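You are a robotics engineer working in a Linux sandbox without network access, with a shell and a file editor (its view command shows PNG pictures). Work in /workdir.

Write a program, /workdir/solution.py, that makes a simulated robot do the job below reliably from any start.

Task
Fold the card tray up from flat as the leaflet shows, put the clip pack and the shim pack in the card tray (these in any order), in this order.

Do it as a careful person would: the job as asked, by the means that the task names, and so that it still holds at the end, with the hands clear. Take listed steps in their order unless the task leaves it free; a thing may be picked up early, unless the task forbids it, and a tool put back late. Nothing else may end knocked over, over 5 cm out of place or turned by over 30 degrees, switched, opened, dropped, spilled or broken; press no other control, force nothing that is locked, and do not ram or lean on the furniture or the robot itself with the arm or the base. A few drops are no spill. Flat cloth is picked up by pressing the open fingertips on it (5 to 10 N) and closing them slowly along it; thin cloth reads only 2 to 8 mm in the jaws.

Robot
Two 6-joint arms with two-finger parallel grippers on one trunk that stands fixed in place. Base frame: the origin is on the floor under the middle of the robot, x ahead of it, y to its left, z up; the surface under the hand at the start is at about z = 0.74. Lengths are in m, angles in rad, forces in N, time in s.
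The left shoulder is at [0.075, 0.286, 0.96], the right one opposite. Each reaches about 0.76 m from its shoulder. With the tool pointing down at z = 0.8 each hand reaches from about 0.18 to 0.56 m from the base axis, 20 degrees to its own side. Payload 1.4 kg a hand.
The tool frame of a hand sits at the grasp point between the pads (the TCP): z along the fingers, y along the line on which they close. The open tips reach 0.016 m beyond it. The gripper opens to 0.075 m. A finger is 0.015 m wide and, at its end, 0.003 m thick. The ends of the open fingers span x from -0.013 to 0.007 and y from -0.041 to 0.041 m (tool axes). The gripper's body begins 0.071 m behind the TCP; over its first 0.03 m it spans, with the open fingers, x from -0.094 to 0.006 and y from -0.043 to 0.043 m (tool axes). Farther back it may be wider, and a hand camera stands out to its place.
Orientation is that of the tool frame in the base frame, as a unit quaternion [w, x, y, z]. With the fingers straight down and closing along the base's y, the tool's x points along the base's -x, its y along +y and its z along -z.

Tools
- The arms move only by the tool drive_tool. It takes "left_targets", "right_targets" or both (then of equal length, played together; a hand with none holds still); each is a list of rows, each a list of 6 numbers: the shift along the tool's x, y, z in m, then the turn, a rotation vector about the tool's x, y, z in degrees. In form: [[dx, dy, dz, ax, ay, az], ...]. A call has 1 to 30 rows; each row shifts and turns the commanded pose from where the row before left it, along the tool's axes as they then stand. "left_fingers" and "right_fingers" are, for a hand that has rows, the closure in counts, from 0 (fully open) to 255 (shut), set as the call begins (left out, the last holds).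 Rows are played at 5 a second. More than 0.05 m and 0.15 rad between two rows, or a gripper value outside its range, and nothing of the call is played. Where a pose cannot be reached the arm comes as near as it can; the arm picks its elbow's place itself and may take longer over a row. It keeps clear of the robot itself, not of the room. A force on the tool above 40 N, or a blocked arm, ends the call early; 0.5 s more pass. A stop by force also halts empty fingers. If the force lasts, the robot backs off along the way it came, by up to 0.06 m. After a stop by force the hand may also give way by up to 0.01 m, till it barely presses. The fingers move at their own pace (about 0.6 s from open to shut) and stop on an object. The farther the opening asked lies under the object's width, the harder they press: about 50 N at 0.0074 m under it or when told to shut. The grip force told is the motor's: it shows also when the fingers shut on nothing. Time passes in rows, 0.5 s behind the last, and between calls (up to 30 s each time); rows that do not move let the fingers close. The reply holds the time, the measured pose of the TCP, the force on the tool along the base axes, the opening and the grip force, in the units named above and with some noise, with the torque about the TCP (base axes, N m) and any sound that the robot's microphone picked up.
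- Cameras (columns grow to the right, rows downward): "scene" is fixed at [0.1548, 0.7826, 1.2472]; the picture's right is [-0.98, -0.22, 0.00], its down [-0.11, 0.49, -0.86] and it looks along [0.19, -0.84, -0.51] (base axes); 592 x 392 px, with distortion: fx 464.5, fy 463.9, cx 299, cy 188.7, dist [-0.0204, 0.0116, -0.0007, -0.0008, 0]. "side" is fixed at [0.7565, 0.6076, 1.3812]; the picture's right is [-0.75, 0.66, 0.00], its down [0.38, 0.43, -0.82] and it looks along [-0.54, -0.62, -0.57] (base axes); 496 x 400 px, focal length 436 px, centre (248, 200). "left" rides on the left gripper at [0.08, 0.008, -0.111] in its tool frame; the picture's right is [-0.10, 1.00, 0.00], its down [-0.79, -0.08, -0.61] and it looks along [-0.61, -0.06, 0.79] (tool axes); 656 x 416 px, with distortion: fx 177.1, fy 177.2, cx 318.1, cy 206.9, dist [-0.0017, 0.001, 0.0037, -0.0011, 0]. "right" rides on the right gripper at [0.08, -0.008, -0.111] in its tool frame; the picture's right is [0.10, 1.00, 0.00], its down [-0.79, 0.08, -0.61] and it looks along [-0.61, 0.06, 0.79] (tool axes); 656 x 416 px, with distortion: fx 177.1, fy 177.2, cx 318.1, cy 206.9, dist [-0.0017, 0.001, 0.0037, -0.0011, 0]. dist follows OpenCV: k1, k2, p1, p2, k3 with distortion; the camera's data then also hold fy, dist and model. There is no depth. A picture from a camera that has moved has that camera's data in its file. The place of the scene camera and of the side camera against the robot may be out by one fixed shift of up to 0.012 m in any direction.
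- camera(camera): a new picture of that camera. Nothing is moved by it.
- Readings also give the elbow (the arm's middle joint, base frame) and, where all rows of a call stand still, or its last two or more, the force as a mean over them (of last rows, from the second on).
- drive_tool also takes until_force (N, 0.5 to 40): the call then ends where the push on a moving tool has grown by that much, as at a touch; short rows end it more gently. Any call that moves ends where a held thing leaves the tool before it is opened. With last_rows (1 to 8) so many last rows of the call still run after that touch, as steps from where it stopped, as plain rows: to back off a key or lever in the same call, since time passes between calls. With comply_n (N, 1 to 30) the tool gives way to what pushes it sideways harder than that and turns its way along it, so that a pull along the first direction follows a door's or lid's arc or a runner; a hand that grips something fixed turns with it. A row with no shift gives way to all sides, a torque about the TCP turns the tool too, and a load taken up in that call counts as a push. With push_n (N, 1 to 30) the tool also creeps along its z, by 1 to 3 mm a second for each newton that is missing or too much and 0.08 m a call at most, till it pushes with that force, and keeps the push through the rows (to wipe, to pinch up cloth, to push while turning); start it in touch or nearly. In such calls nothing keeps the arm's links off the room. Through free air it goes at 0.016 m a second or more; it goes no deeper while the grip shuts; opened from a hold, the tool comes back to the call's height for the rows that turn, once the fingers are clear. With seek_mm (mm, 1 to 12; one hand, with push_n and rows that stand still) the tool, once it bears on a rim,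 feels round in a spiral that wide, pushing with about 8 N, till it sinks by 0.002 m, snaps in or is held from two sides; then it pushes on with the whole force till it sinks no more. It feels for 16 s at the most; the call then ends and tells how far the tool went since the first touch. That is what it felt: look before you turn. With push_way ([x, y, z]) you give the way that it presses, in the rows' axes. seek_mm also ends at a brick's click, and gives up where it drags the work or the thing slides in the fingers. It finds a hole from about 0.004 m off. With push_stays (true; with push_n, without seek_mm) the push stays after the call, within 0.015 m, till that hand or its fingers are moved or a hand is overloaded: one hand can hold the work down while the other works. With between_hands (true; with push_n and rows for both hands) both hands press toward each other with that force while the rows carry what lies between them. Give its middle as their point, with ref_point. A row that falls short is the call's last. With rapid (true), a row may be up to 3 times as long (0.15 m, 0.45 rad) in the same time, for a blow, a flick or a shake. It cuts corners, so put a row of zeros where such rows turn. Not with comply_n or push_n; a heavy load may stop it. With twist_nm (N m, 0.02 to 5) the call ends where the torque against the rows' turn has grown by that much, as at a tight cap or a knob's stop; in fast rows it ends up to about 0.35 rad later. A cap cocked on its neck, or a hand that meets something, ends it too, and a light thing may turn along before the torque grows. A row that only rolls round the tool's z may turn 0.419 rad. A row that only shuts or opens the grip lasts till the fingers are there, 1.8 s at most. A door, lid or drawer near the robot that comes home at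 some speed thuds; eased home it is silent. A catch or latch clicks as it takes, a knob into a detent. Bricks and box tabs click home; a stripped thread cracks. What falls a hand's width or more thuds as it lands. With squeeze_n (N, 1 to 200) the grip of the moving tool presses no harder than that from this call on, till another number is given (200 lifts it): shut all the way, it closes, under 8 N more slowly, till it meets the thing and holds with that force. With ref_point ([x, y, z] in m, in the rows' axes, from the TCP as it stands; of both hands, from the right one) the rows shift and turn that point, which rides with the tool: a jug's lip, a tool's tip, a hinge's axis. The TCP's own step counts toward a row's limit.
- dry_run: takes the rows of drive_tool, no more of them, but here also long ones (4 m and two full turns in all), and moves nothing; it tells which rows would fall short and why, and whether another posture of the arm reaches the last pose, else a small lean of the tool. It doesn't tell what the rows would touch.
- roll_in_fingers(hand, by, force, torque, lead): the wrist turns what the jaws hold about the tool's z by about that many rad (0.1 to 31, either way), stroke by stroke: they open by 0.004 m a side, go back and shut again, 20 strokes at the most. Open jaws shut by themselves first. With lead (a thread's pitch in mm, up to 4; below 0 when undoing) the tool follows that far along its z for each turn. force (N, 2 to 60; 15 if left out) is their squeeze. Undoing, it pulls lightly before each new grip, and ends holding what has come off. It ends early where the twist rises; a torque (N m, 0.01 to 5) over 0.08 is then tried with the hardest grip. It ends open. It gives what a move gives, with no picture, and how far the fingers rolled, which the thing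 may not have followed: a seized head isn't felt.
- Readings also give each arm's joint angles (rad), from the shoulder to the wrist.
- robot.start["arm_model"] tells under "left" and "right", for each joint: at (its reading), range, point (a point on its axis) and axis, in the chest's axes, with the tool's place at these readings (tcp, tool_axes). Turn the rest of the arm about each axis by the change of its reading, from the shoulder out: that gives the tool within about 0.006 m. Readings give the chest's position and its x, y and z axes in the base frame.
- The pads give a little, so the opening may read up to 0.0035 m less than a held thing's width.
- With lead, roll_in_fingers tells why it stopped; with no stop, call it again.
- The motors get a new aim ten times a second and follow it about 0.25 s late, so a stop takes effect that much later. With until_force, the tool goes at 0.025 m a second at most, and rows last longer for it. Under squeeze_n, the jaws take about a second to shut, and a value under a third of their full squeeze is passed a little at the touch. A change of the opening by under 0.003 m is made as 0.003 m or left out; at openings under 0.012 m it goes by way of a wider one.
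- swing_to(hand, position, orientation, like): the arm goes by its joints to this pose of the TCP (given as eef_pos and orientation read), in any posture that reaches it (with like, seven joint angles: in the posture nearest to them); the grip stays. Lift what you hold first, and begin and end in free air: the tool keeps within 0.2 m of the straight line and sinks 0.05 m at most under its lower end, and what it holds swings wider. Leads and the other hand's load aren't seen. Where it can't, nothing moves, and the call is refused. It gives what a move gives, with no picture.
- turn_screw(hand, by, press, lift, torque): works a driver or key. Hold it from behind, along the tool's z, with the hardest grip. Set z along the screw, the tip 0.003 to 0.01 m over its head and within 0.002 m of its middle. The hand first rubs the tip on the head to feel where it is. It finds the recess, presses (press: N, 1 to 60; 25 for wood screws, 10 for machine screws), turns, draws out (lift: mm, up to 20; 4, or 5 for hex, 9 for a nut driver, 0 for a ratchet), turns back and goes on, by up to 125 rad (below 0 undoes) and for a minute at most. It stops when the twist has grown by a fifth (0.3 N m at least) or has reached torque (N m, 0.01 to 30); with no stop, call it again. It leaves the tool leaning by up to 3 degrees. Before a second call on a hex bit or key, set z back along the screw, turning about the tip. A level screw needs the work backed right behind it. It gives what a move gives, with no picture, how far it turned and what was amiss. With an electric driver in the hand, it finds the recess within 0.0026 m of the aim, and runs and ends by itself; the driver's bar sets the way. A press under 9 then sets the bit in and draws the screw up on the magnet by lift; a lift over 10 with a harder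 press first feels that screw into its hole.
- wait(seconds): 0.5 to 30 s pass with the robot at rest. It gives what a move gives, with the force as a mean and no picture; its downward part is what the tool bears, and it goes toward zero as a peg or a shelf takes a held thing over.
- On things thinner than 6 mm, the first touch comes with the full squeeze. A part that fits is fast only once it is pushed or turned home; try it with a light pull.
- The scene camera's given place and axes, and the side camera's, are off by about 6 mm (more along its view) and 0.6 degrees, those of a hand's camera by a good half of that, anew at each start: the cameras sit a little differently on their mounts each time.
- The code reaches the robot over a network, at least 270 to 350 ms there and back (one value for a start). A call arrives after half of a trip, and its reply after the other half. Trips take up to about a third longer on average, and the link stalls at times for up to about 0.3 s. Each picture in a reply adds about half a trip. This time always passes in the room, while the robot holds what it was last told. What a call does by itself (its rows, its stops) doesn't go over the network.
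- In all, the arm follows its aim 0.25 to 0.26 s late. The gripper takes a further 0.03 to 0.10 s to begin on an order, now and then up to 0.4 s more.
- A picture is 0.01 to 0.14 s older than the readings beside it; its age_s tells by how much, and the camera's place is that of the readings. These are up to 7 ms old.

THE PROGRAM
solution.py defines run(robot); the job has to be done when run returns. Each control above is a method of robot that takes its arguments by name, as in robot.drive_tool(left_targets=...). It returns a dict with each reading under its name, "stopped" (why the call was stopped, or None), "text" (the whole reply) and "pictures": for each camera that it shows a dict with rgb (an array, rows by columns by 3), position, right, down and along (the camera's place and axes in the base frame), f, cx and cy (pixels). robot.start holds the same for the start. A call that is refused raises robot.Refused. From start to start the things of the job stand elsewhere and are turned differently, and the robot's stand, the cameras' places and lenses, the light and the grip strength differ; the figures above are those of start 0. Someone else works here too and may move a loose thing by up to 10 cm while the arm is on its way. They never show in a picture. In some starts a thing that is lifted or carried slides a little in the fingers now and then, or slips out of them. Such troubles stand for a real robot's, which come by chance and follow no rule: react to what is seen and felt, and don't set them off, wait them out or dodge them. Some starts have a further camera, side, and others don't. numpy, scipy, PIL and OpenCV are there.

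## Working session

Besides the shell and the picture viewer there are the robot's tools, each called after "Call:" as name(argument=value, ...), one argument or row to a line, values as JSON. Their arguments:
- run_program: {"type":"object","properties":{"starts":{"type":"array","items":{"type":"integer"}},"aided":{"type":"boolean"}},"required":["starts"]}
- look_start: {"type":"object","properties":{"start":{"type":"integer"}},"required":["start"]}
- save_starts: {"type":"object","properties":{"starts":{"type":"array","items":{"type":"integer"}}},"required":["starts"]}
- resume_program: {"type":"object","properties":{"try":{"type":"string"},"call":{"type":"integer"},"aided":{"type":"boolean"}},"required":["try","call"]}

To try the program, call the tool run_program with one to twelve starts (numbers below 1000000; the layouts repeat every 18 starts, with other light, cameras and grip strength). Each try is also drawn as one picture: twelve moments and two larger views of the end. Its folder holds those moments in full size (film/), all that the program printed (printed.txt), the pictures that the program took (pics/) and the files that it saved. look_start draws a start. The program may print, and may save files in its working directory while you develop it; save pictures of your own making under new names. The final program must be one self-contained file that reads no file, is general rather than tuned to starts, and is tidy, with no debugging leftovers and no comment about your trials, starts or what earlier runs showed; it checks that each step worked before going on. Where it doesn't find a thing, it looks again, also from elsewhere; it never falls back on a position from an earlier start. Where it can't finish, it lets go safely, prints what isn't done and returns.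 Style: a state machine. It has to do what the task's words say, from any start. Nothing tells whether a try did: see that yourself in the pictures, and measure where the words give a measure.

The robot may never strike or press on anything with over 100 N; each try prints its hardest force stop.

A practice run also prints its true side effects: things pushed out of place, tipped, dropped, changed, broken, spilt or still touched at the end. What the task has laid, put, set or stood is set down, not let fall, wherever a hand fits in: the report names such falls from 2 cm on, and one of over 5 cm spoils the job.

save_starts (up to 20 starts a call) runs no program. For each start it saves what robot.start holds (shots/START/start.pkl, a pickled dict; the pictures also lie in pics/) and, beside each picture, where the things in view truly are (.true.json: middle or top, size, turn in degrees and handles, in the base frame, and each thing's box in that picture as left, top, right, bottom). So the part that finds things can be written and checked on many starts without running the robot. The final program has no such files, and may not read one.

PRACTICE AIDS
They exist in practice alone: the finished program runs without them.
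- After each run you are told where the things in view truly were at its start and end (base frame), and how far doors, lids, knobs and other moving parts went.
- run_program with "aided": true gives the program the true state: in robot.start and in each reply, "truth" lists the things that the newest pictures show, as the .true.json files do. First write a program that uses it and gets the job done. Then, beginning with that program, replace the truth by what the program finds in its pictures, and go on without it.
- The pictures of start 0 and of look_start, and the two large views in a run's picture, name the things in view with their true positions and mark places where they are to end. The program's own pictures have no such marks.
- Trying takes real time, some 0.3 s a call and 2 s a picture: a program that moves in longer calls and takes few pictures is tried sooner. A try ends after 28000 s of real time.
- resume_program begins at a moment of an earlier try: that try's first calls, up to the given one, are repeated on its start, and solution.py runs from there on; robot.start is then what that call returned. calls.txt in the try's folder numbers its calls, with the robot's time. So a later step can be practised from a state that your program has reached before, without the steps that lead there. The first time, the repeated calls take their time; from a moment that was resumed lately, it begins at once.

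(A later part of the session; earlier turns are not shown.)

```bash
cd /workdir && cat p/f_ops.py
```

```text
# ---------------------------------------------------------------- what the hands do

BASE = pose()
HOVER = 86
REST = {hand: tool((310, s * 300, 900), -s * 20) for hand, s in SIGN.items()}


class Crease:
    """Poses of a hand whose jaws close across a crease, given by its inner fingertip.

    out runs outwards from the crease and up from the base (mm); tilt raises the outer finger.
    """

    def __init__(self, outwards, point, yaw, leans):
        self.frame = pose(Rz(outwards), np.array(point) / 1000)
        self.yaw, self.leans = yaw, leans

    @classmethod
    def of_wall(cls, hand, side, along, leans):
        s = SIGN[hand]
        return cls(90 - 90 * side, (side * WALL_CREASE, s * along, 0), -90 * s * side, -s * side * np.array(leans))

    @classmethod
    def of_end(cls, hand):
        s = SIGN[hand]
        return cls(90 * s, (-10, 0, 0), -90 * s, (0, 0))

    def finger(self, gap):
        return np.array((0.004, np.sign(self.yaw) * gap / 2000, TIP[2]))

    def pose(self, out, up, tilt, gap):
        lean = np.interp(tilt, (0, 42), self.leans)
        return self.frame @ tool((out, 0, up), self.yaw, lean, -tilt, self.finger(gap))

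    def where(self, T, gap):
        return 1000 * apply(inv(self.frame) @ T, self.finger(gap))[[0, 2]]


class Hands:
    """The single moves of the job. Each begins and ends with the hands above the tray."""

    def __init__(self, rig, eyes):
        self.rig, self.eyes = rig, eyes

    def gap(self, hand):
        return self.rig.arms[hand].gap

    def rest(self, *hands):
        ways = {hand: REST[hand] for hand in hands if not np.allclose(self.rig.arms[hand].goal, REST[hand])}
        if ways:
            self.rig.move(ways, 40, 0.13, frame=BASE, free=True)
        for hand in ways:
            if self.rig.arms[hand].astray():
                say('astray', hand)
                self.rig.swing(hand, REST[hand])

    def withdraw(self, hand):
        """Let go of the card, and go straight up and to rest from wherever the hand has got to."""
        rig, arm = self.rig, self.rig.arms[hand]
        arm.relax()
        height = 1000 * (TABLE - apply(arm.goal, TIP)[2]) + 100
        with contextlib.suppress(Trouble):
            rig.move({hand: arm.goal}, frame=BASE, gap=max(arm.gap + 12, 40), still=3)
            rig.move({hand: raised(arm.goal, max(height, 10))}, 15, frame=BASE)
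        rig.swing(hand, REST[hand])

    def hover(self, hand, T, gap):
        """Go to a pose above the tray, and see that the tray is still there."""
        rig = self.rig
        rig.move({hand: T}, 35, 0.13, gap=gap, free=True)
        before = rig.tray
        self.eyes.look(hand)
        moved = to_six(inv(before) @ rig.tray)
        if np.linalg.norm(moved[:3]) > 0.03 or abs(moved[5]) > 0.2:
            raise Trouble('the tray has moved')
        rig.move({hand: T}, free=True)

    def reach(self, hand, crease, out, up, tilt, width, press=None, finger=None, **options):
        """Put the inner fingertip of jaws that are `width` apart at a place by the crease."""
        self.rig.move({hand: crease.pose(out, up, tilt, width)}, push=None if press is None else (0, 0, -press),
                      at=crease.finger(width if finger is None else finger), **options)

    def hold(self, hand, x, y, ry=-10, brace=0):
        """Press the base onto the table with the closed fingers."""
        T = tool((x, SIGN[hand] * y, -1), 0, -SIGN[hand] * 15, ry)
        self.hover(hand, raised(T, HOVER), 0)
        self.rig.move({hand: raised(T, 10)}, 20, free=True)
        self.rig.move({hand: T}, 3, push=(0, 0, -4))
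        self.rig.move({hand: T}, push=(brace, 0, -18), still=1)
        self.rig.loosen(0.005)

    @contextlib.contextmanager
    def holding(self, hand, *place):
        """Hold the tray down with this hand while the other one works."""
        self.rest(OTHER[hand])
        self.hold(hand, *place)
        yield
        self.rest(OTHER[hand])
        self.lift(hand)

    def lift(self, hand, height=HOVER):
        T = self.rig.aimed(hand)
        self.rig.move({hand: raised(T, 4)}, 1, push=(0, 0, 0))
        self.rig.move({hand: raised(T, height)}, 20)

    def drag(self, target):
        """Slide the tray towards the target with a closed finger of each hand pressed on it."""
        rig = self.rig
        way = to_six(inv(rig.tray) @ target)
        way = from_six(way / max(1, np.linalg.norm(way[:3]) / 0.15, abs(way[5]) / 0.45))
        touch = self.drag_points(way)
        before = rig.tray
        rig.move({hand: raised(T, HOVER) for hand, T in touch.items()}, 35, 0.13, gap=0, free=True)
        for hand in HANDS:
            self.eyes.look(hand)
        if np.linalg.norm(rig.tray[:3, 3] - before[:3, 3]) > 0.025:
            return
        rig.move({hand: raised(T, 12) for hand, T in touch.items()}, 15, free=True)
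        rig.move(touch, 3, push=(0, 0, -6), still=1)
        start = [apply(rig.arms[hand].now(), TIP) for hand in HANDS]
        shifts = {hand: apply(way @ T, TIP) - apply(T, TIP) for hand, T in touch.items()}
        pulls = {hand: 3 * shift / max(np.linalg.norm(shift), 0.006) - (0, 0, 6) for hand, shift in shifts.items()}
        touch = {hand: way @ T for hand, T in touch.items()}
        rig.move(touch, 10, 0.05, push=pulls, still=2)
        end = [apply(rig.arms[hand].now(), TIP) for hand in HANDS]
        rig.move(touch, push=(0, 0, -5), still=1)
        rig.move({hand: raised(T, 12) for hand, T in touch.items()}, 4, push=(0, 0, 0))
        rig.move({hand: raised(T, HOVER) for hand, T in touch.items()}, 20, free=True)
        start, end = (flat_pose(*(a + b)[:2] / 2, np.degrees(np.arctan2(*(a - b)[1::-1]))) for a, b in (start, end))
        rig.tray = end @ inv(start) @ rig.tray
        rig.loosen()
        for hand in HANDS:
            self.eyes.look(hand)

    def drag_points(self, way):
        """For each hand, a pose on the card that it can follow all the way."""
        rig = self.rig
        if self.eyes.flat():
            options = list(itertools.product((130, 70, 10), (-10, -25, 0, -38), (0, -50, 50, -100, 100), (0, 45, 80)))
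        else:
            options = list(itertools.product((84,), (-10, -20, -30), (-15, -35), (0,)))
        good = {hand: [] for hand in HANDS}
        for y, ry, x, yaw in options:
            for hand, s in SIGN.items():
                T = tool((x, s * y, -1), -s * yaw, -s * 15, ry)
                if rig.arms[hand].fits(*[rig.tray @ A @ raised(T, z) for A in (BASE, way) for z in (0, HOVER)]):
                    good[hand].append(T)
                    for other in good[OTHER[hand]]:
                        if apart(T, other) > 0.04:
                            return {hand: T, OTHER[hand]: other}
        raise Trouble('the tray is out of reach')

    def calibrate(self, hand):
        """Look at the blank from poses like those of the work to come."""
        s = SIGN[hand]
        for x, y, z, yaw, lean, ry in ((-10, 200, 55, 0, 45, 0), (-10, 190, 35, 0, 0, 0), (0, 140, 50, 90, 35, 0),
                                       (-90, 70, 35, 90, 10, 0), (80, 70, 40, 90, 20, -15),
                                       (-15, 50, 40, 0, 15, -15), (0, 50, 70, 10, 5, 0)):
            T = tool((x, s * y, z), -s * yaw, -s * lean, ry)
            if self.rig.arms[hand].fits(self.rig.tray @ T):
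                self.rig.move({hand: T}, 35, 0.13, gap=OPEN, free=True)
                self.eyes.look(hand)
        self.rest(hand)

    def pinch_wall(self, hand, side, tilts):
        """Press beside the crease with one finger and tip the flat wall up by its edge with the other."""
        rig, crease = self.rig, Crease.of_wall(hand, side, 70, (10, 0) if side == FAR else (10, 30))
        self.hover(hand, crease.pose(-7, HOVER, 8, OPEN), OPEN)
        self.hover(hand, crease.pose(-7, 40, 0, OPEN), OPEN)
        rig.move({hand: crease.pose(-7, 9, -3, OPEN)}, 15, free=True)
        self.reach(hand, crease, -7, -1, -3, OPEN, 4, 0, step=3)
        self.reach(hand, crease, -7, -1, -3, OPEN, 24, 30, still=1)
        self.reach(hand, crease, -7, -1, -3, OPEN, gap=0, squeeze_n=18, still=1)
        say('pinch', hand)
        out, tilt = min(0, 60 - self.gap(hand)), 0
        for step in tilts:
            if self.gap(hand) < 52:
                break
            out, tilt = min(0, 60 - self.gap(hand)), step
            self.reach(hand, crease, out, -1, tilt, self.gap(hand) + 2, np.interp(tilt, (15, 42), (24, 17)),
                       turn=0.04, gap=0, squeeze_n=18 + tilt / 100)
            say('lift%d' % tilt, hand)
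        if self.gap(hand) > 48:
            rig.wait(6)
        self.reach(hand, crease, out, 1, tilt, self.gap(hand) + 2, 0, gap=OPEN, still=2)
        rig.move({hand: [crease.pose(out - 6, up, max(8, 0.6 * tilt), OPEN) for up in (30, HOVER)]}, 15)

    def raise_wall(self, hand, side, start, top):
        """Push a slanting wall up by its edge and far down into the tray, so that it springs back to upright."""
        rig, crease, radius = self.rig, Crease.of_wall(hand, side, 62, (22, 22)), 46
        low = max(0, WALL_HEIGHT * sind(start) - 28)

        def stage(angle, clear=0):
            up = np.interp(angle, (start, 50, 90), (low + 1, max(low + 1, 24), 38)) if start < 50 else 36
            tilt, gap = np.interp(angle, (60, 90, 115, 150), (0, 14, 14, 0)), np.interp(angle, (50, 90), (OPEN, 40))
            out = WALL_HEIGHT * cosd(angle) + 1.5 + (WALL_HEIGHT * sind(angle) - up) * sind(tilt)
            if angle > 100:
                out, up = radius * cosd(angle) + 1.5, radius * sind(angle) - 1.5 * cosd(angle) - 1.5
            return crease.pose(out + clear, up, tilt, -gap), gap

        def force(angle):
            size = min(10 * (angle - max(start, angle / 2)), 620) / (radius if angle > 100 else WALL_HEIGHT)
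            return np.array([-side * max(3, 0.6 * size * sind(angle)), 0, size * cosd(angle)])

        beside, gap = stage(start, 18)
        self.hover(hand, raised(beside, HOVER - low), gap)
        rig.move({hand: raised(beside, 10)}, 20, free=True)
        rig.move({hand: beside}, 3, still=1)
        say('beside', hand)
        for angle in [start] + [a for a in (35, 50, 70, 90, 115, top) if a > start + 5]:
            T, gap = stage(angle)
            rig.move({hand: T}, 5, 0.06, gap=gap, push=force(angle), at=crease.finger(-gap), still=1)
            say('up%d' % angle, hand)
        rig.wait(3)
        rig.move({hand: stage(115)[0]}, 10, push=force(90))
        rig.move({hand: [crease.pose(out, up, 0, -gap) for out, up in ((8, 44), (24, 50), (26, HOVER))]}, 12,
                 push=(0, 0, 0))

    def fold_ear(self, hand, side):
        """Sweep an ear round into the tray and pinch it back against its wall, so that it springs back to square."""
        rig, slant = self.rig, 14 if side == NEAR else 5

        def at(x, y, tilt=0, up=24, gap=OPEN):
            return Crease.of_wall(hand, side, y, (40, 40)).pose(x - WALL_CREASE, up, tilt, gap)

        rig.move({hand: at(112, 149, -slant, HOVER, 0)}, 35, 0.13, gap=0, free=True)
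        rig.move({hand: at(112, 149, -slant, gap=0)}, 20, free=True)
        rig.move({hand: at(70, 150, -slant, gap=30)}, 12, gap=30)
        rig.move({hand: [at(42, 146, -slant), at(32, 137, -slant), at(29, 122, -slant / 2), at(29, 92), at(33, 70)]},
                 12, gap=OPEN, still=1)
        say('swept', hand)
        rig.move({hand: at(57, 70, gap=12)}, gap=12, squeeze_n=28, still=5)
        say('ear', hand)
        rig.move({hand: at(31, 70)}, gap=OPEN, still=2)
        rig.move({hand: [at(27, 88), at(24, 112), at(24, 130, 0, 50), at(25, 140, 0, HOVER)]}, 13, free=True)

    def pinch_flap(self, hand):
        """Tip the inner wall of a flat end flap up, enough for a finger to get under it."""
        rig, crease = self.rig, Crease.of_end(hand)
        self.hover(hand, crease.pose(INNER_CREASE - 3, 72, 0, OPEN), OPEN)
        rig.move({hand: crease.pose(INNER_CREASE - 3, 10, -3, OPEN)}, 20, free=True)
        self.reach(hand, crease, INNER_CREASE - 3, -1, -3, OPEN, 3, 0, step=3)
        self.reach(hand, crease, INNER_CREASE - 26, -1, -3, OPEN, 3, 0, step=5, still=1)
        self.reach(hand, crease, INNER_CREASE - 18, -1, -3, OPEN, 24, 30, still=1)
        self.reach(hand, crease, INNER_CREASE - 18, -1, -3, OPEN, gap=0, squeeze_n=14, still=1)
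        say('pinch', hand)
        out = FLAP_END - 2 - self.gap(hand)
        for tilt in (9, 17, 26):
            self.reach(hand, crease, out, -1, tilt, self.gap(hand) + 2, np.interp(tilt, (15, 42), (24, 17)),
                       turn=0.04, gap=0, squeeze_n=14 + tilt / 100)
        say('lift', hand)
        rig.wait(4)
        held = self.gap(hand) > 40
        self.reach(hand, crease, out + 3, 1, 26, self.gap(hand) + 2, 0, gap=OPEN, still=2)
        rig.move({hand: [crease.pose(out + 6, 30, 15, OPEN), crease.pose(out + 10, 70, 0, OPEN)]}, 15, free=True)
        return held

    def raise_flap(self, hand):
        """Slide one finger under the edge of the end flap and swing the flap up."""
        rig, crease, gap = self.rig, Crease.of_end(hand), 50

        def at(out, up):
            return crease.pose(out, up, -47, -gap)

        rig.move({hand: at(259, 55)}, gap=gap, free=True)
        rig.move({hand: at(256, 9)}, 15, free=True)
        rig.move({hand: at(252, -1)}, 4, push=(0, 0, -2), at=crease.finger(-gap))
        rig.move({hand: at(208, -1)}, 8, at=crease.finger(-gap))
        say('p0', hand)
        rig.move({hand: [at(OUTER_CREASE + 104 * cosd(a), 104 * sind(a)) for a in (10, 25, 45, 70)]}, 10, push=(0, 0, 0))
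        say('p1', hand)
        rig.move({hand: [at(190, 80), at(235, 80), at(250, 95)]}, 15, free=True)

    def roll(self, hand, *stages):
        """Stages of (out, up, lean, gap, pull inwards, press down) for the inner fingertip at an end."""
        crease = Crease.of_end(hand)
        for out, up, lean, gap, pull, press in stages:
            self.rig.move({hand: crease.pose(out, up, -lean, gap)}, 8, 0.06, gap=gap,
                          push=(0, -SIGN[hand] * pull, -press), at=crease.finger(gap), still=1)
            say('roll', hand)

    def grip_wall(self, hand, side, tilt):
        """Take a long wall between the jaws and stand it `tilt` past upright."""
        def at(x, z, ry=0):
            return tool((side * x, SIGN[hand] * 62, z), -SIGN[hand] * 90, -SIGN[hand] * 25, side * ry)

        self.rig.loosen(0.01)
        self.hover(hand, at(76, 90), 62)
        self.rig.move({hand: at(74, 24)}, free=True)
        self.rig.move({hand: at(67.2 - 0.3 * tilt, 24, -tilt)}, gap=0, squeeze_n=60, still=3)
        say('grip', hand)

    def release_wall(self, hand):
        self.rig.move({hand: self.rig.aimed(hand)}, push=(0, 0, 0), gap=45, still=3)
        self.rig.move({hand: raised(self.rig.aimed(hand), 68)}, 20)

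    def roll_end(self, hand, curled):
        """Roll the raised flap over the ears and press its tabs home; gives the number of clicks heard.

        The other hand, which holds the tray down at first, squares the long walls meanwhile.
        """
        rig, other, crease = self.rig, OTHER[hand], Crease.of_end(hand)
        if curled:
            rig.move({hand: crease.pose(170, 110, -46, 60)}, gap=60, free=True)
            rig.move({hand: crease.pose(160, 76, -46, 60)}, 15, free=True)
            self.roll(hand, (110, 80, 46, 60, 0, 0), (82, 84, 46, 60, 3, 0), (68, 78, 36, 60, 4, 2), (58, 66, 20, 60, 2, 5))
        else:
            rig.move({hand: crease.pose(250, 95, -46, 8)}, gap=8, free=True)
            rig.move({hand: [crease.pose(out, up, -46, 8) for out, up in ((254, 40), (242, 21), (218, 21))]}, 12, free=True)
            self.roll(hand, (207, 45, 46, 16, 0, 0), (180, 67, 46, 30, 0, 0), (146, 78, 46, 30, 1, 0),
                      (112, 86, 46, 30, 3, 0), (96, 85, 46, 30, 5, 2), (85, 79, 36, 36, 5, 6), (81, 73, 26, 40, 3, 8),
                      (60, 80, 25, 60, 3, 3))
        say('r1', hand)
        self.eyes.angles.update({('outer', SIGN[hand]): 92, ('top', SIGN[hand]): 45, ('inner', SIGN[hand]): 25})
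        self.lift(other, 90)
        self.grip_wall(other, NEAR, 4)
        self.release_wall(other)
        self.grip_wall(other, FAR, -1)
        rig.move({other: rig.aimed(other)}, push=(0, 0, -10), still=2)
        mark('gripped' + hand)
        self.roll(hand, (54, 62, 10, 60, 3, 5), (56, 45, 0, 57, 3, 6), (63, 31, 0, 49, 2, 6), (75, 24, 0, 36, 1, 6))
        say('r2', hand)
        rig.clicks = 0
        for press in (12, 17):
            self.reach(hand, crease, 104, 19, 0, 0, 7, gap=0, step=12, still=4)
            say('shut', hand)
            self.reach(hand, crease, 101, 19, 0, 9, 5, 0, gap=0, squeeze_n=6, still=4)
            for up, force in ((16, press - 3), (12, press), (9, press + 2)):
                if rig.clicks < 2:
                    self.reach(hand, crease, 101, up, 0, 9, force, 0, still=3)
                    say('slide', hand)
            if rig.clicks > 1:
                break
        self.reach(hand, crease, 101, 16, 0, 9, 0, still=2)
        self.reach(hand, crease, 90, 16, 0, 30, gap=30, still=4)
        self.reach(hand, crease, 82, HOVER, 0, 46, gap=46, step=15)
        self.release_wall(other)
        return rig.clicks
```

```bash
cd /workdir && cat p/e_packs.py p/f_porter.py; cat feas.py; cat tr.sh; cat mk2.sh
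```

```text
# ---------------------------------------------------------------- keeping track of the packs

COMPASS = np.array([(cosd(a), sind(a)) for a in range(0, 360, 12)]).T
UNIT_BOX = np.array(list(itertools.product((-0.5, 0.5), (-0.5, 0.5), (0, 1))))


class Pack:
    """A small carton. Its frame lies under its middle, with X along it; the jaws take it across."""

    def __init__(self, name, size, warmth):
        self.name, self.warmth = name, warmth
        self.shapes = [np.array(size), np.array(size)[[0, 2, 1]]]
        self.size, self.pose = self.shapes[0], None
        self.fetched = False

    def outline(self, at, margin=0):
        """Points round the pack, halfway up, if it lay at this pose."""
        corners = np.array([(1, 1, 1), (1, -1, 1), (-1, -1, 1), (-1, 1, 1)]) * (self.size / 2 + (margin, margin, 0))
        return apply(at, np.vstack(np.linspace(corners, np.roll(corners, 1, 0), 12)) / 1000)

    def blobs(self, view):
        """Outlines of the largest patches that have this pack's colour."""
        warm, greenish = blur(view.warm, 0.7), blur(view.greenish, 0.7)
        vivid = greenish > 0.25
        sure = vivid & (warm > self.warmth[0]) & (warm < self.warmth[1])
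        sure = cv2.morphologyEx(sure.astype(np.uint8), cv2.MORPH_OPEN, np.ones((3, 3))) > 0
        light = np.exp(blur(view.light, 0.7))
        tint = greenish * light
        tinted = (tint > 0.45 * cv2.dilate(tint, disc(5))) & (tint > 0.085 * np.maximum(light, view.white))
        count, labels = cv2.connectedComponents(cv2.dilate((tinted | sure).astype(np.uint8), disc(3)))
        votes = np.bincount(labels[sure], minlength=count)
        votes[votes < 0.6 * np.bincount(labels[vivid], minlength=count)] = 0
        found = [np.argwhere((labels == label) & tinted)[:, ::-1] for label in np.argsort(-votes)[:3] if votes[label] > 25]
        return [cv2.convexHull(np.ascontiguousarray(pixels, np.int32))[:, 0] for pixels in found if len(pixels) > 40]

    def fit(self, view, outline):
        """The box that best has this outline, as (misfit, pose, size); covered parts may stick out of it."""
        centre = view.on_plane(outline.mean(0), TABLE + 0.012)
        if centre is None or not (-0.1 < centre[0] < 0.9 and abs(centre[1]) < 0.85):
            return np.inf, None, None
        reach = outline @ COMPASS
        beyond = (outline[reach.argmax(0)] + 3 * COMPASS.T).astype(np.float32)[None]
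        bare = cv2.remap(((view.clear > 0) & (view.card < 0.5)).astype(np.float32), beyond, None, cv2.INTER_NEAREST)[0]
        scale = 0.5 + 0.012 * np.sqrt(cv2.contourArea(outline))
        eye = inv(view.pose)

        def misfit(p, size):
            box = apply(eye @ flat_pose(p[0], p[1], p[2], p[3]), UNIT_BOX * size / 1000)
            over = ((view.project(box) @ COMPASS).max(0) - reach.max(0) - 0.3) / scale
            return np.r_[np.where(over > 0, 0.1 + 0.9 * bare, 1) * over, np.full(4, (p[3] - TABLE) / 0.004)]

        fits = [(least_squares(misfit, [*centre[:2], yaw, TABLE], x_scale=[0.01, 0.01, 10, 0.01], args=(size,),
                               loss='soft_l1', max_nfev=20), size)
                for size in self.shapes for yaw in (0, 60, 120)]
        found, size = min(fits, key=lambda fit: fit[0].cost + fit[1][2] / 4)
        doubt = 15 * (1 - bare.mean()) + 20 * np.linalg.norm(centre - view.pose[:3, 3])
        return found.cost + doubt, flat_pose(*found.x), size

    def find(self, views):
        """Take the pack's pose from the picture that shows it best; False if none does."""
        fits = [self.fit(view, outline) for view in views for outline in self.blobs(view)]
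        self.misfit, found, size = min(fits, key=lambda fit: fit[0], default=(np.inf, None, None))
        if self.misfit > 50:
            return False
        if self.pose is not None and abs(wrap(yaw_of(found) - yaw_of(self.pose), 360)) > 90:
            found = found @ pose(Rz(180))
        self.pose, self.size = found, size
        return True


def the_packs():
    return [Pack('clip pack', (85, 52, 26), (-0.5, 0.35)), Pack('shim pack', (75, 55, 22), (0.55, 9))]


class Bench:
    """A map of the bench top: how far each place lies inside the sharp edges that most pictures show round it."""
    FRAME, HALF, STEP = flat_pose(0.35, 0, 0, TABLE), (400, 750), 5

    def __init__(self, views, tray):
        points = grid(*self.HALF, self.STEP)
        rough, known = 0, 0
        for view in views:
            card = (blur(view.card, 1) > 0.4) & (np.exp(view.light) > 0.4 * view.white)
            lying = cv2.dilate(np.maximum(view.coloured(), card), disc(17))
            clear = cv2.erode(np.maximum(view.clear, lying), disc(19))
            edges = (np.hypot(*np.gradient(blur(view.light, 1.3) - blur(view.light, 3.5))) > 0.009) * (lying == 0) * clear
            edges, clear = view.sample(inv(view.pose) @ self.FRAME, points, edges, clear)
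            distance = np.linalg.norm(apply(self.FRAME, points) - view.pose[:3, 3], axis=-1)
            weight = (clear > 0.99) * np.clip((0.7 - distance) / 0.3, 0, 1)
            rough, known = rough + weight * cv2.dilate(edges, disc(5)), known + weight
        _, labels, stats, _ = cv2.connectedComponentsWithStats((rough > 0.45 * known - 0.1).astype(np.uint8))
        free = ((labels == 0) | (stats[labels, cv2.CC_STAT_AREA] < 250)).astype(np.uint8)
        labels = cv2.connectedComponents(cv2.erode(free, disc(11)))[1]
        under = labels[self.cells(apply(tray, grid(120, 220, 20)))]
        top = cv2.dilate((labels == np.bincount(under[under > 0], minlength=2).argmax()).astype(np.uint8), disc(11))
        self.room = self.STEP * np.subtract(*(cv2.distanceTransform(part, cv2.DIST_L2, 3) for part in (top, 1 - top)))

    def cells(self, points):
        cells = np.clip(1000 * apply(inv(self.FRAME), points)[..., :2] + self.HALF, 0, 2 * np.array(self.HALF))
        return tuple(np.moveaxis(np.round(cells / self.STEP).astype(int), -1, 0)[::-1])

    def room_at(self, points):
        """The distance (mm) of points from the bench top's edge, below 0 for those beyond it."""
        return self.room[self.cells(points)]

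    def least_room(self, T, points):
        return self.room_at(apply(T, np.array(points) / 1000)).min()

    def best_pose(self, x, y, points):
        """A pose near (x, y), shifted and turned only as far as it takes to give these points (mm) room."""
        def cost(T):
            return max(0, 45 - self.least_room(T, points)) + abs(yaw_of(T)) + 100 * abs(T[1, 3] - y)
        return min((flat_pose(x, side, yaw) for side in np.r_[y, np.arange(-0.02, 0.065, 0.01)] for yaw in (0, 7, -7)),
                   key=cost)

    def leads(self, start, end):
        """Whether a pack can slide from the place start to the place end."""
        way = np.linspace(start, end, 60)
        return self.room_at(end) > 45 and self.room_at(way).min() >= min(30, self.room_at(start) - 5)


# ---------------------------------------------------------------- moving the packs

GRIP_FORCE = 14
CARRY = 92
PADS = (0, 0, 0.008)


class Porter:
    """Plans and makes the moves of a pack. Its poses are in the robot's base frame."""

    def __init__(self, rig, eyes, packs):
        self.rig, self.eyes, self.packs = rig, eyes, packs
        self.bench = None
        self.carried = None

    def move(self, hand, T, *pace, **options):
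        self.rig.move({hand: T}, *pace, frame=BASE, **options)

    def obstacles(self, pack):
        """The raised panels and the other pack, as boxes of (frame's inverse, low corner, high corner)."""
        boxes = [(inv(self.rig.tray), corners.min(0) - 0.004, corners.max(0) + 0.004)
                 for corners in panels(self.eyes.angles).values() if corners[:, 2].max() > 0.008]
        for other in self.packs:
            if other is not pack and other.pose is not None:
                boxes.append((inv(other.pose), *(UNIT_BOX[[0, -1]] * (other.size + 4) / 1000)))
        return boxes

    def clear(self, pack, points):
        return not any(inside(apply(T, points), low, high).any() for T, low, high in self.obstacles(pack))

    def possible(self, hand, pack, T, gap):
        """Whether the hand can come down onto the pose T."""
        points = np.vstack([apply(raised(T, height), hand_points(gap)) for height in (0, 30)])
        return (points[:, 2].min() > TABLE - 0.012 and self.clear(pack, points)
                and self.rig.arms[hand].fits(raised(T, CARRY), T))

    def grips(self, pack, at):
        """Ways to take the pack if it lay at this pose, as (hand, the pack's pose, the tool's pose in it)."""
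        for hand in sorted(HANDS, key=lambda hand: -SIGN[hand] * at[1, 3]):
            for lean, turn in itertools.product((20, 30, 40), (0, 180)):
                grip = tool((0, 0, pack.size[2] - 11), 0, 0, -lean, PADS)
                if self.possible(hand, pack, at @ pose(Rz(turn)) @ grip, OPEN):
                    yield hand, at @ pose(Rz(turn)), grip

    def tray_spots(self, hand, pack):
        """Places on the tray's floor for the pack, those at the hand's own end first."""
        s = SIGN[hand]
        for x, y in itertools.product((-6, 4, -16), (42, -42, 47, -47, 36, -36, 25, -25, 10, -10)):
            yield self.rig.tray @ pose(p=(x / 1000, s * y / 1000, 0))

    def bench_spots(self, hand, pack, wanted):
        """Free places on the bench that pass the test `wanted`, those beside the hand first."""
        s, (x, _, z) = SIGN[hand], pack.pose[:3, 3]
        places = itertools.product(np.arange(min(x, 0.42), 0.64, 0.02), s * np.arange(0, 0.56, 0.02))
        for x, y in sorted(places, key=lambda p: np.hypot(p[0] - 0.42, p[1] - s * 0.4)):
            for turn in (0, 30, -30):
                spot = flat_pose(x, y, np.degrees(np.arctan2(y - s * 0.3, x - 0.06)) + turn, z)
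                if wanted(spot) and self.bench.room_at(spot[:3, 3]) > 50:
                    yield spot

    def plan(self, pack, spots):
        """A grip, and one of spots(hand) where the pack can be set down with it; None if there is none."""
        for hand, at, grip in self.grips(pack, pack.pose):
            for spot in itertools.islice(spots(hand), 40):
                if (self.clear(pack, pack.outline(spot, 7))
                        and self.possible(hand, pack, spot @ grip, pack.size[1] + 12)):
                    pack.pose = at
                    return hand, grip, spot
        return None

    def approach(self, hand, pack, grip, gap):
        """Come down towards a pose in the pack's frame, seeing again and again where the pack is."""
        for height in (CARRY, 45):
            before = pack.pose
            self.move(hand, raised(before @ grip, height), 35, 0.13, gap=gap, free=True)
            if not pack.find([self.rig.view(hand)]):
                pack.pose = None
                raise Trouble('the %s is not where it was' % pack.name)
            say('see %s m%.0f %s' % (pack.name, pack.misfit, pk(pack)), hand)
            moved = to_six(inv(before) @ pack.pose)
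            if np.linalg.norm(moved[:2]) > (0.06 if height == CARRY else 0.02) or abs(moved[5]) > 0.4:
                return False
            if not self.rig.arms[hand].fits(pack.pose @ grip):
                return False
        self.move(hand, raised(pack.pose @ grip, 32), 15, free=True)
        return True

    def check_hold(self, hand, pack):
        if abs(self.rig.arms[hand].gap - pack.size[1]) > 7:
            self.carried = None
            raise Trouble('the %s is not in the jaws' % pack.name)

    def take(self, hand, pack, grip):
        """Pick the pack up; False if it turns out to lie elsewhere."""
        if not self.approach(hand, pack, grip, OPEN):
            self.move(hand, raised(self.rig.arms[hand].goal, 50), 20)
            return False
        T = pack.pose @ grip
        self.move(hand, raised(T, 8), 8, free=True)
        self.move(hand, T, 4)
        self.move(hand, T, gap=0, squeeze_n=GRIP_FORCE, still=6)
        say('grip ' + pk(pack), hand)
        self.check_hold(hand, pack)
        self.carried = hand, pack, T
        self.move(hand, raised(T, 15), 5, still=3)
        self.check_hold(hand, pack)
        return True

    def carry(self, hand, pack, T):
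        """Bring the pack over the tray's rim to above the tool's pose T."""
        up = self.rig.arms[hand].goal.copy()
        up[2, 3] = T[2, 3] + CARRY / 1000
        self.move(hand, up, 18)
        self.check_hold(hand, pack)
        self.move(hand, raised(T, CARRY), 22, 0.1, free=True)
        say('carried ' + pk(pack), hand)
        self.check_hold(hand, pack)

    def set_down(self, hand, pack, T):
        """Lower the pack till it bears on something, and let go."""
        arm = self.rig.arms[hand]
        self.move(hand, raised(T, CARRY), free=True)
        self.move(hand, raised(T, 14), 12, still=2)
        say('low ' + pk(pack), hand)
        if arm.now()[2, 3] > T[2, 3] + 0.026:
            raise Trouble('something is in the way of the %s' % pack.name)
        for height in range(8, -30, -6):
            before = arm.reading[2, 3]
            self.move(hand, raised(T, height), 3, still=2)
            say('down ' + pk(pack), hand)
            if before - arm.reading[2, 3] < 0.003 and height < 8:
                break
        else:
            self.check_hold(hand, pack)
            raise Trouble('nothing bears the %s' % pack.name)
        self.move(hand, raised(T, height + 1), gap=pack.size[1] + 13, still=4)
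        self.carried = None
        say('open ' + pk(pack), hand)
        self.move(hand, raised(T, 30), 6)
        self.move(hand, raised(T, CARRY), 20)

    def put_back(self):
        """Return a pack that is still in the jaws to where it was taken from."""
        if self.carried:
            hand, pack, T = self.carried
            self.carried = None
            self.rig.arms[hand].relax()
            with contextlib.suppress(Trouble):
                self.carry(hand, pack, T)
                self.set_down(hand, pack, T)

    def plan_slide(self, pack):
        """A hand, its pose on top of the pack, and a shift that brings the pack to where it can be taken."""
        start, tray = pack.pose[:3, 3], self.rig.tray[:3, 3]
        ways = [length * np.array([cosd(a), sind(a), 0]) for length in (0.08, 0.13, 0.18) for a in range(0, 360, 20)]
        ways = [way for way in ways if (start + way)[0] >= min(start[0], tray[0])
                and self.bench.leads(start, start + way)
                and all(self.clear(pack, pack.outline(pose(p=share * way) @ pack.pose, 5)) for share in (0.5, 1))]
        ways.sort(key=lambda way: np.linalg.norm(way) + 0.5 * np.linalg.norm(start + way - tray))
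        helpful = (way for way in ways
                   if all(any(self.grips(pack, pose(p=share * way) @ pack.pose)) for share in (0.7, 1)))
        hand = 'left' if start[1] > 0 else 'right'
        outwards = pose(Rz(np.degrees(np.arctan2(start[1] - SIGN[hand] * 0.3, start[0] - 0.06))), start)
        for way in itertools.chain(helpful, sorted(ways, key=lambda way: np.linalg.norm(start + way - tray))[:5]):
            for lean, turn in itertools.product((20, 35, 0, 50, -15), (0, 40, -40, 80, -80)):
                T = outwards @ tool((0, 0, pack.size[2]), turn, 0, -lean)
                if all(self.possible(hand, pack, pose(p=share * way) @ T, 0) for share in (0, 0.5, 1)):
                    return hand, inv(pack.pose) @ T, way
        raise Trouble('the %s is out of reach' % pack.name)

    def slide(self, pack):
        """Draw a pack that no hand can take nearer, with the closed fingers pressed on its top."""
        hand, touch, way = self.plan_slide(pack)
        say('slide %s' % L1(1000 * way), hand)
        if self.approach(hand, pack, touch, 0):
            T = pack.pose @ touch
            self.move(hand, raised(T, 10), 10, free=True)
            self.move(hand, raised(T, -2), 3, push=(0, 0, -5), still=1)
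            T = pose(p=way) @ T
            self.move(hand, raised(T, -2), 8, push=2 * way / np.linalg.norm(way) - (0, 0, 5), still=2)
            self.move(hand, raised(T, 10), 3, push=(0, 0, 0))
            self.move(hand, raised(T, CARRY), 20, free=True)
            pack.pose = pose(p=way) @ pack.pose
            pack.find([self.rig.view(hand)])
            say('slid ' + pk(pack), hand)
        else:
            self.move(hand, raised(self.rig.arms[hand].goal, 50), 20)


from lib import *
import lib
lib.say=lambda *a,**k:None;lib.mark=lambda *a:None
st=pickle.load(open('shots/0/start.pkl','rb'))
class R: start=st
REC=[]
_plan=Arm.plan
def plan(s,path,push=None):
    aim=s.aim;worst=0
    for T in path[::2]+path[-1:]:
        aim,turn=s.solve(T,aim);worst=max(worst,turn);REC.append((s.hand,T,aim,turn,CUR[0]))
    s.goal,s.aim,s.q=path[-1],aim,aim
    return path
Arm.plan=plan;Arm.learn_lag=lambda s:None
CUR=['']
class FR(Rig):
    def play(s,paths,options):
        for h in paths: s.arms[h].gap=60
    def wait(s,t): pass
class FE:
    angles=dict(FLAT)
    def look(s,*a): return True
def go(x,y,yaw,only=None):
    rig=FR(R);rig.tray=flat_pose(x,y,yaw);H=Hands(rig,FE());REC.clear();H.rest(*HANDS)
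    def do(name,f):
        if only and not any(o in name for o in only): return
        CUR[0]=name;f();CUR[0]='rest';H.rest(*HANDS)
    for side,n in((NEAR,'N'),(FAR,'F')):
        hand='left' if (y if side==FAR else y-.012*yaw)>=0 else 'right'
        do('pinch'+n,lambda:H.pinch_wall(hand,side,(14,28,42)))
        do('holdW'+n,lambda:H.hold(OTHER[hand],*((14, 56, -10, -3) if side == NEAR else (-25, 56, -17, 3))))
        do('raise'+n,lambda:H.raise_wall(hand,side,27,150))
    for h in HANDS:
        do('earF'+h[0],lambda:H.fold_ear(h,FAR));do('earN'+h[0],lambda:H.fold_ear(h,NEAR))
        do('pflap'+h[0],lambda:H.pinch_flap(h));do('rflap'+h[0],lambda:H.raise_flap(h))
        def roll(): H.hold(OTHER[h],-15,60);rig.clicks=0;H.roll_end(h,False)
        do('roll'+h[0],roll)
    bad={}
    for hand,T,q,turn,name in REC:
        if turn>.03: bad[name+':'+hand[0]]=max(bad.get(name+':'+hand[0],0),turn)
    return bad
def leaflet_gap():
    a,b=np.array([.589,.293,.74]),np.array([.253,.569,.74]);u=(b-a)/np.linalg.norm(b-a);back=np.array([u[1],-u[0],0]);n=-back*cosd(40)+np.array([0,0,sind(40)]);best={}
    for hand,T,q,turn,name in REC:
        P=np.vstack([apply(T,hand_points(60)),apply(T,HAND_CORNERS)]);d=((P-a)@n).min();best[name]=min(best.get(name,9),d)
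    return sorted((round(1000*v),k) for k,v in best.items())[:2]
if __name__=='__main__':
    for a in sys.argv[1:]:
        x,y,yaw=map(float,a.split(','));t=time.time();b=go(x/1000,y/1000,yaw);print(a,' '.join('%s=%.2f'%i for i in b.items()),leaflet_gap(),flush=True)
grep -v '^look.*ok' runs/$1*/trace.txt | grep -v MARK | sed -E 's/[LR][bf]E=[0-9-]+ //g; s/off\(.*//; s/[LR]I=9[89] [LR]O=90 [LR]T=8[01] //' | cut -c1-160
#!/bin/bash
# usage: mk2.sh exp [rundir mark]
cd /workdir; python3 - "$@" <<'P'
import sys,pickle,base64,zlib,glob
s=''.join(open(n).read() for n in sorted(glob.glob('p/[a-z]_*.py')))
st=None
if len(sys.argv)>2:
    r=glob.glob('runs/%s*'%sys.argv[2])[0];st=pickle.load(open(r+'/states.pkl','rb'))[sys.argv[3]];print('resume',r,'call',st['n'])
s+='STATE=pickle.loads(__import__("zlib").decompress(__import__("base64").b64decode(%r)))\n'%base64.b64encode(zlib.compress(pickle.dumps(st)))
s+=open(f'x/{sys.argv[1]}.py').read();open('solution.py','w').write(s);compile(s,'s','exec')
P
```

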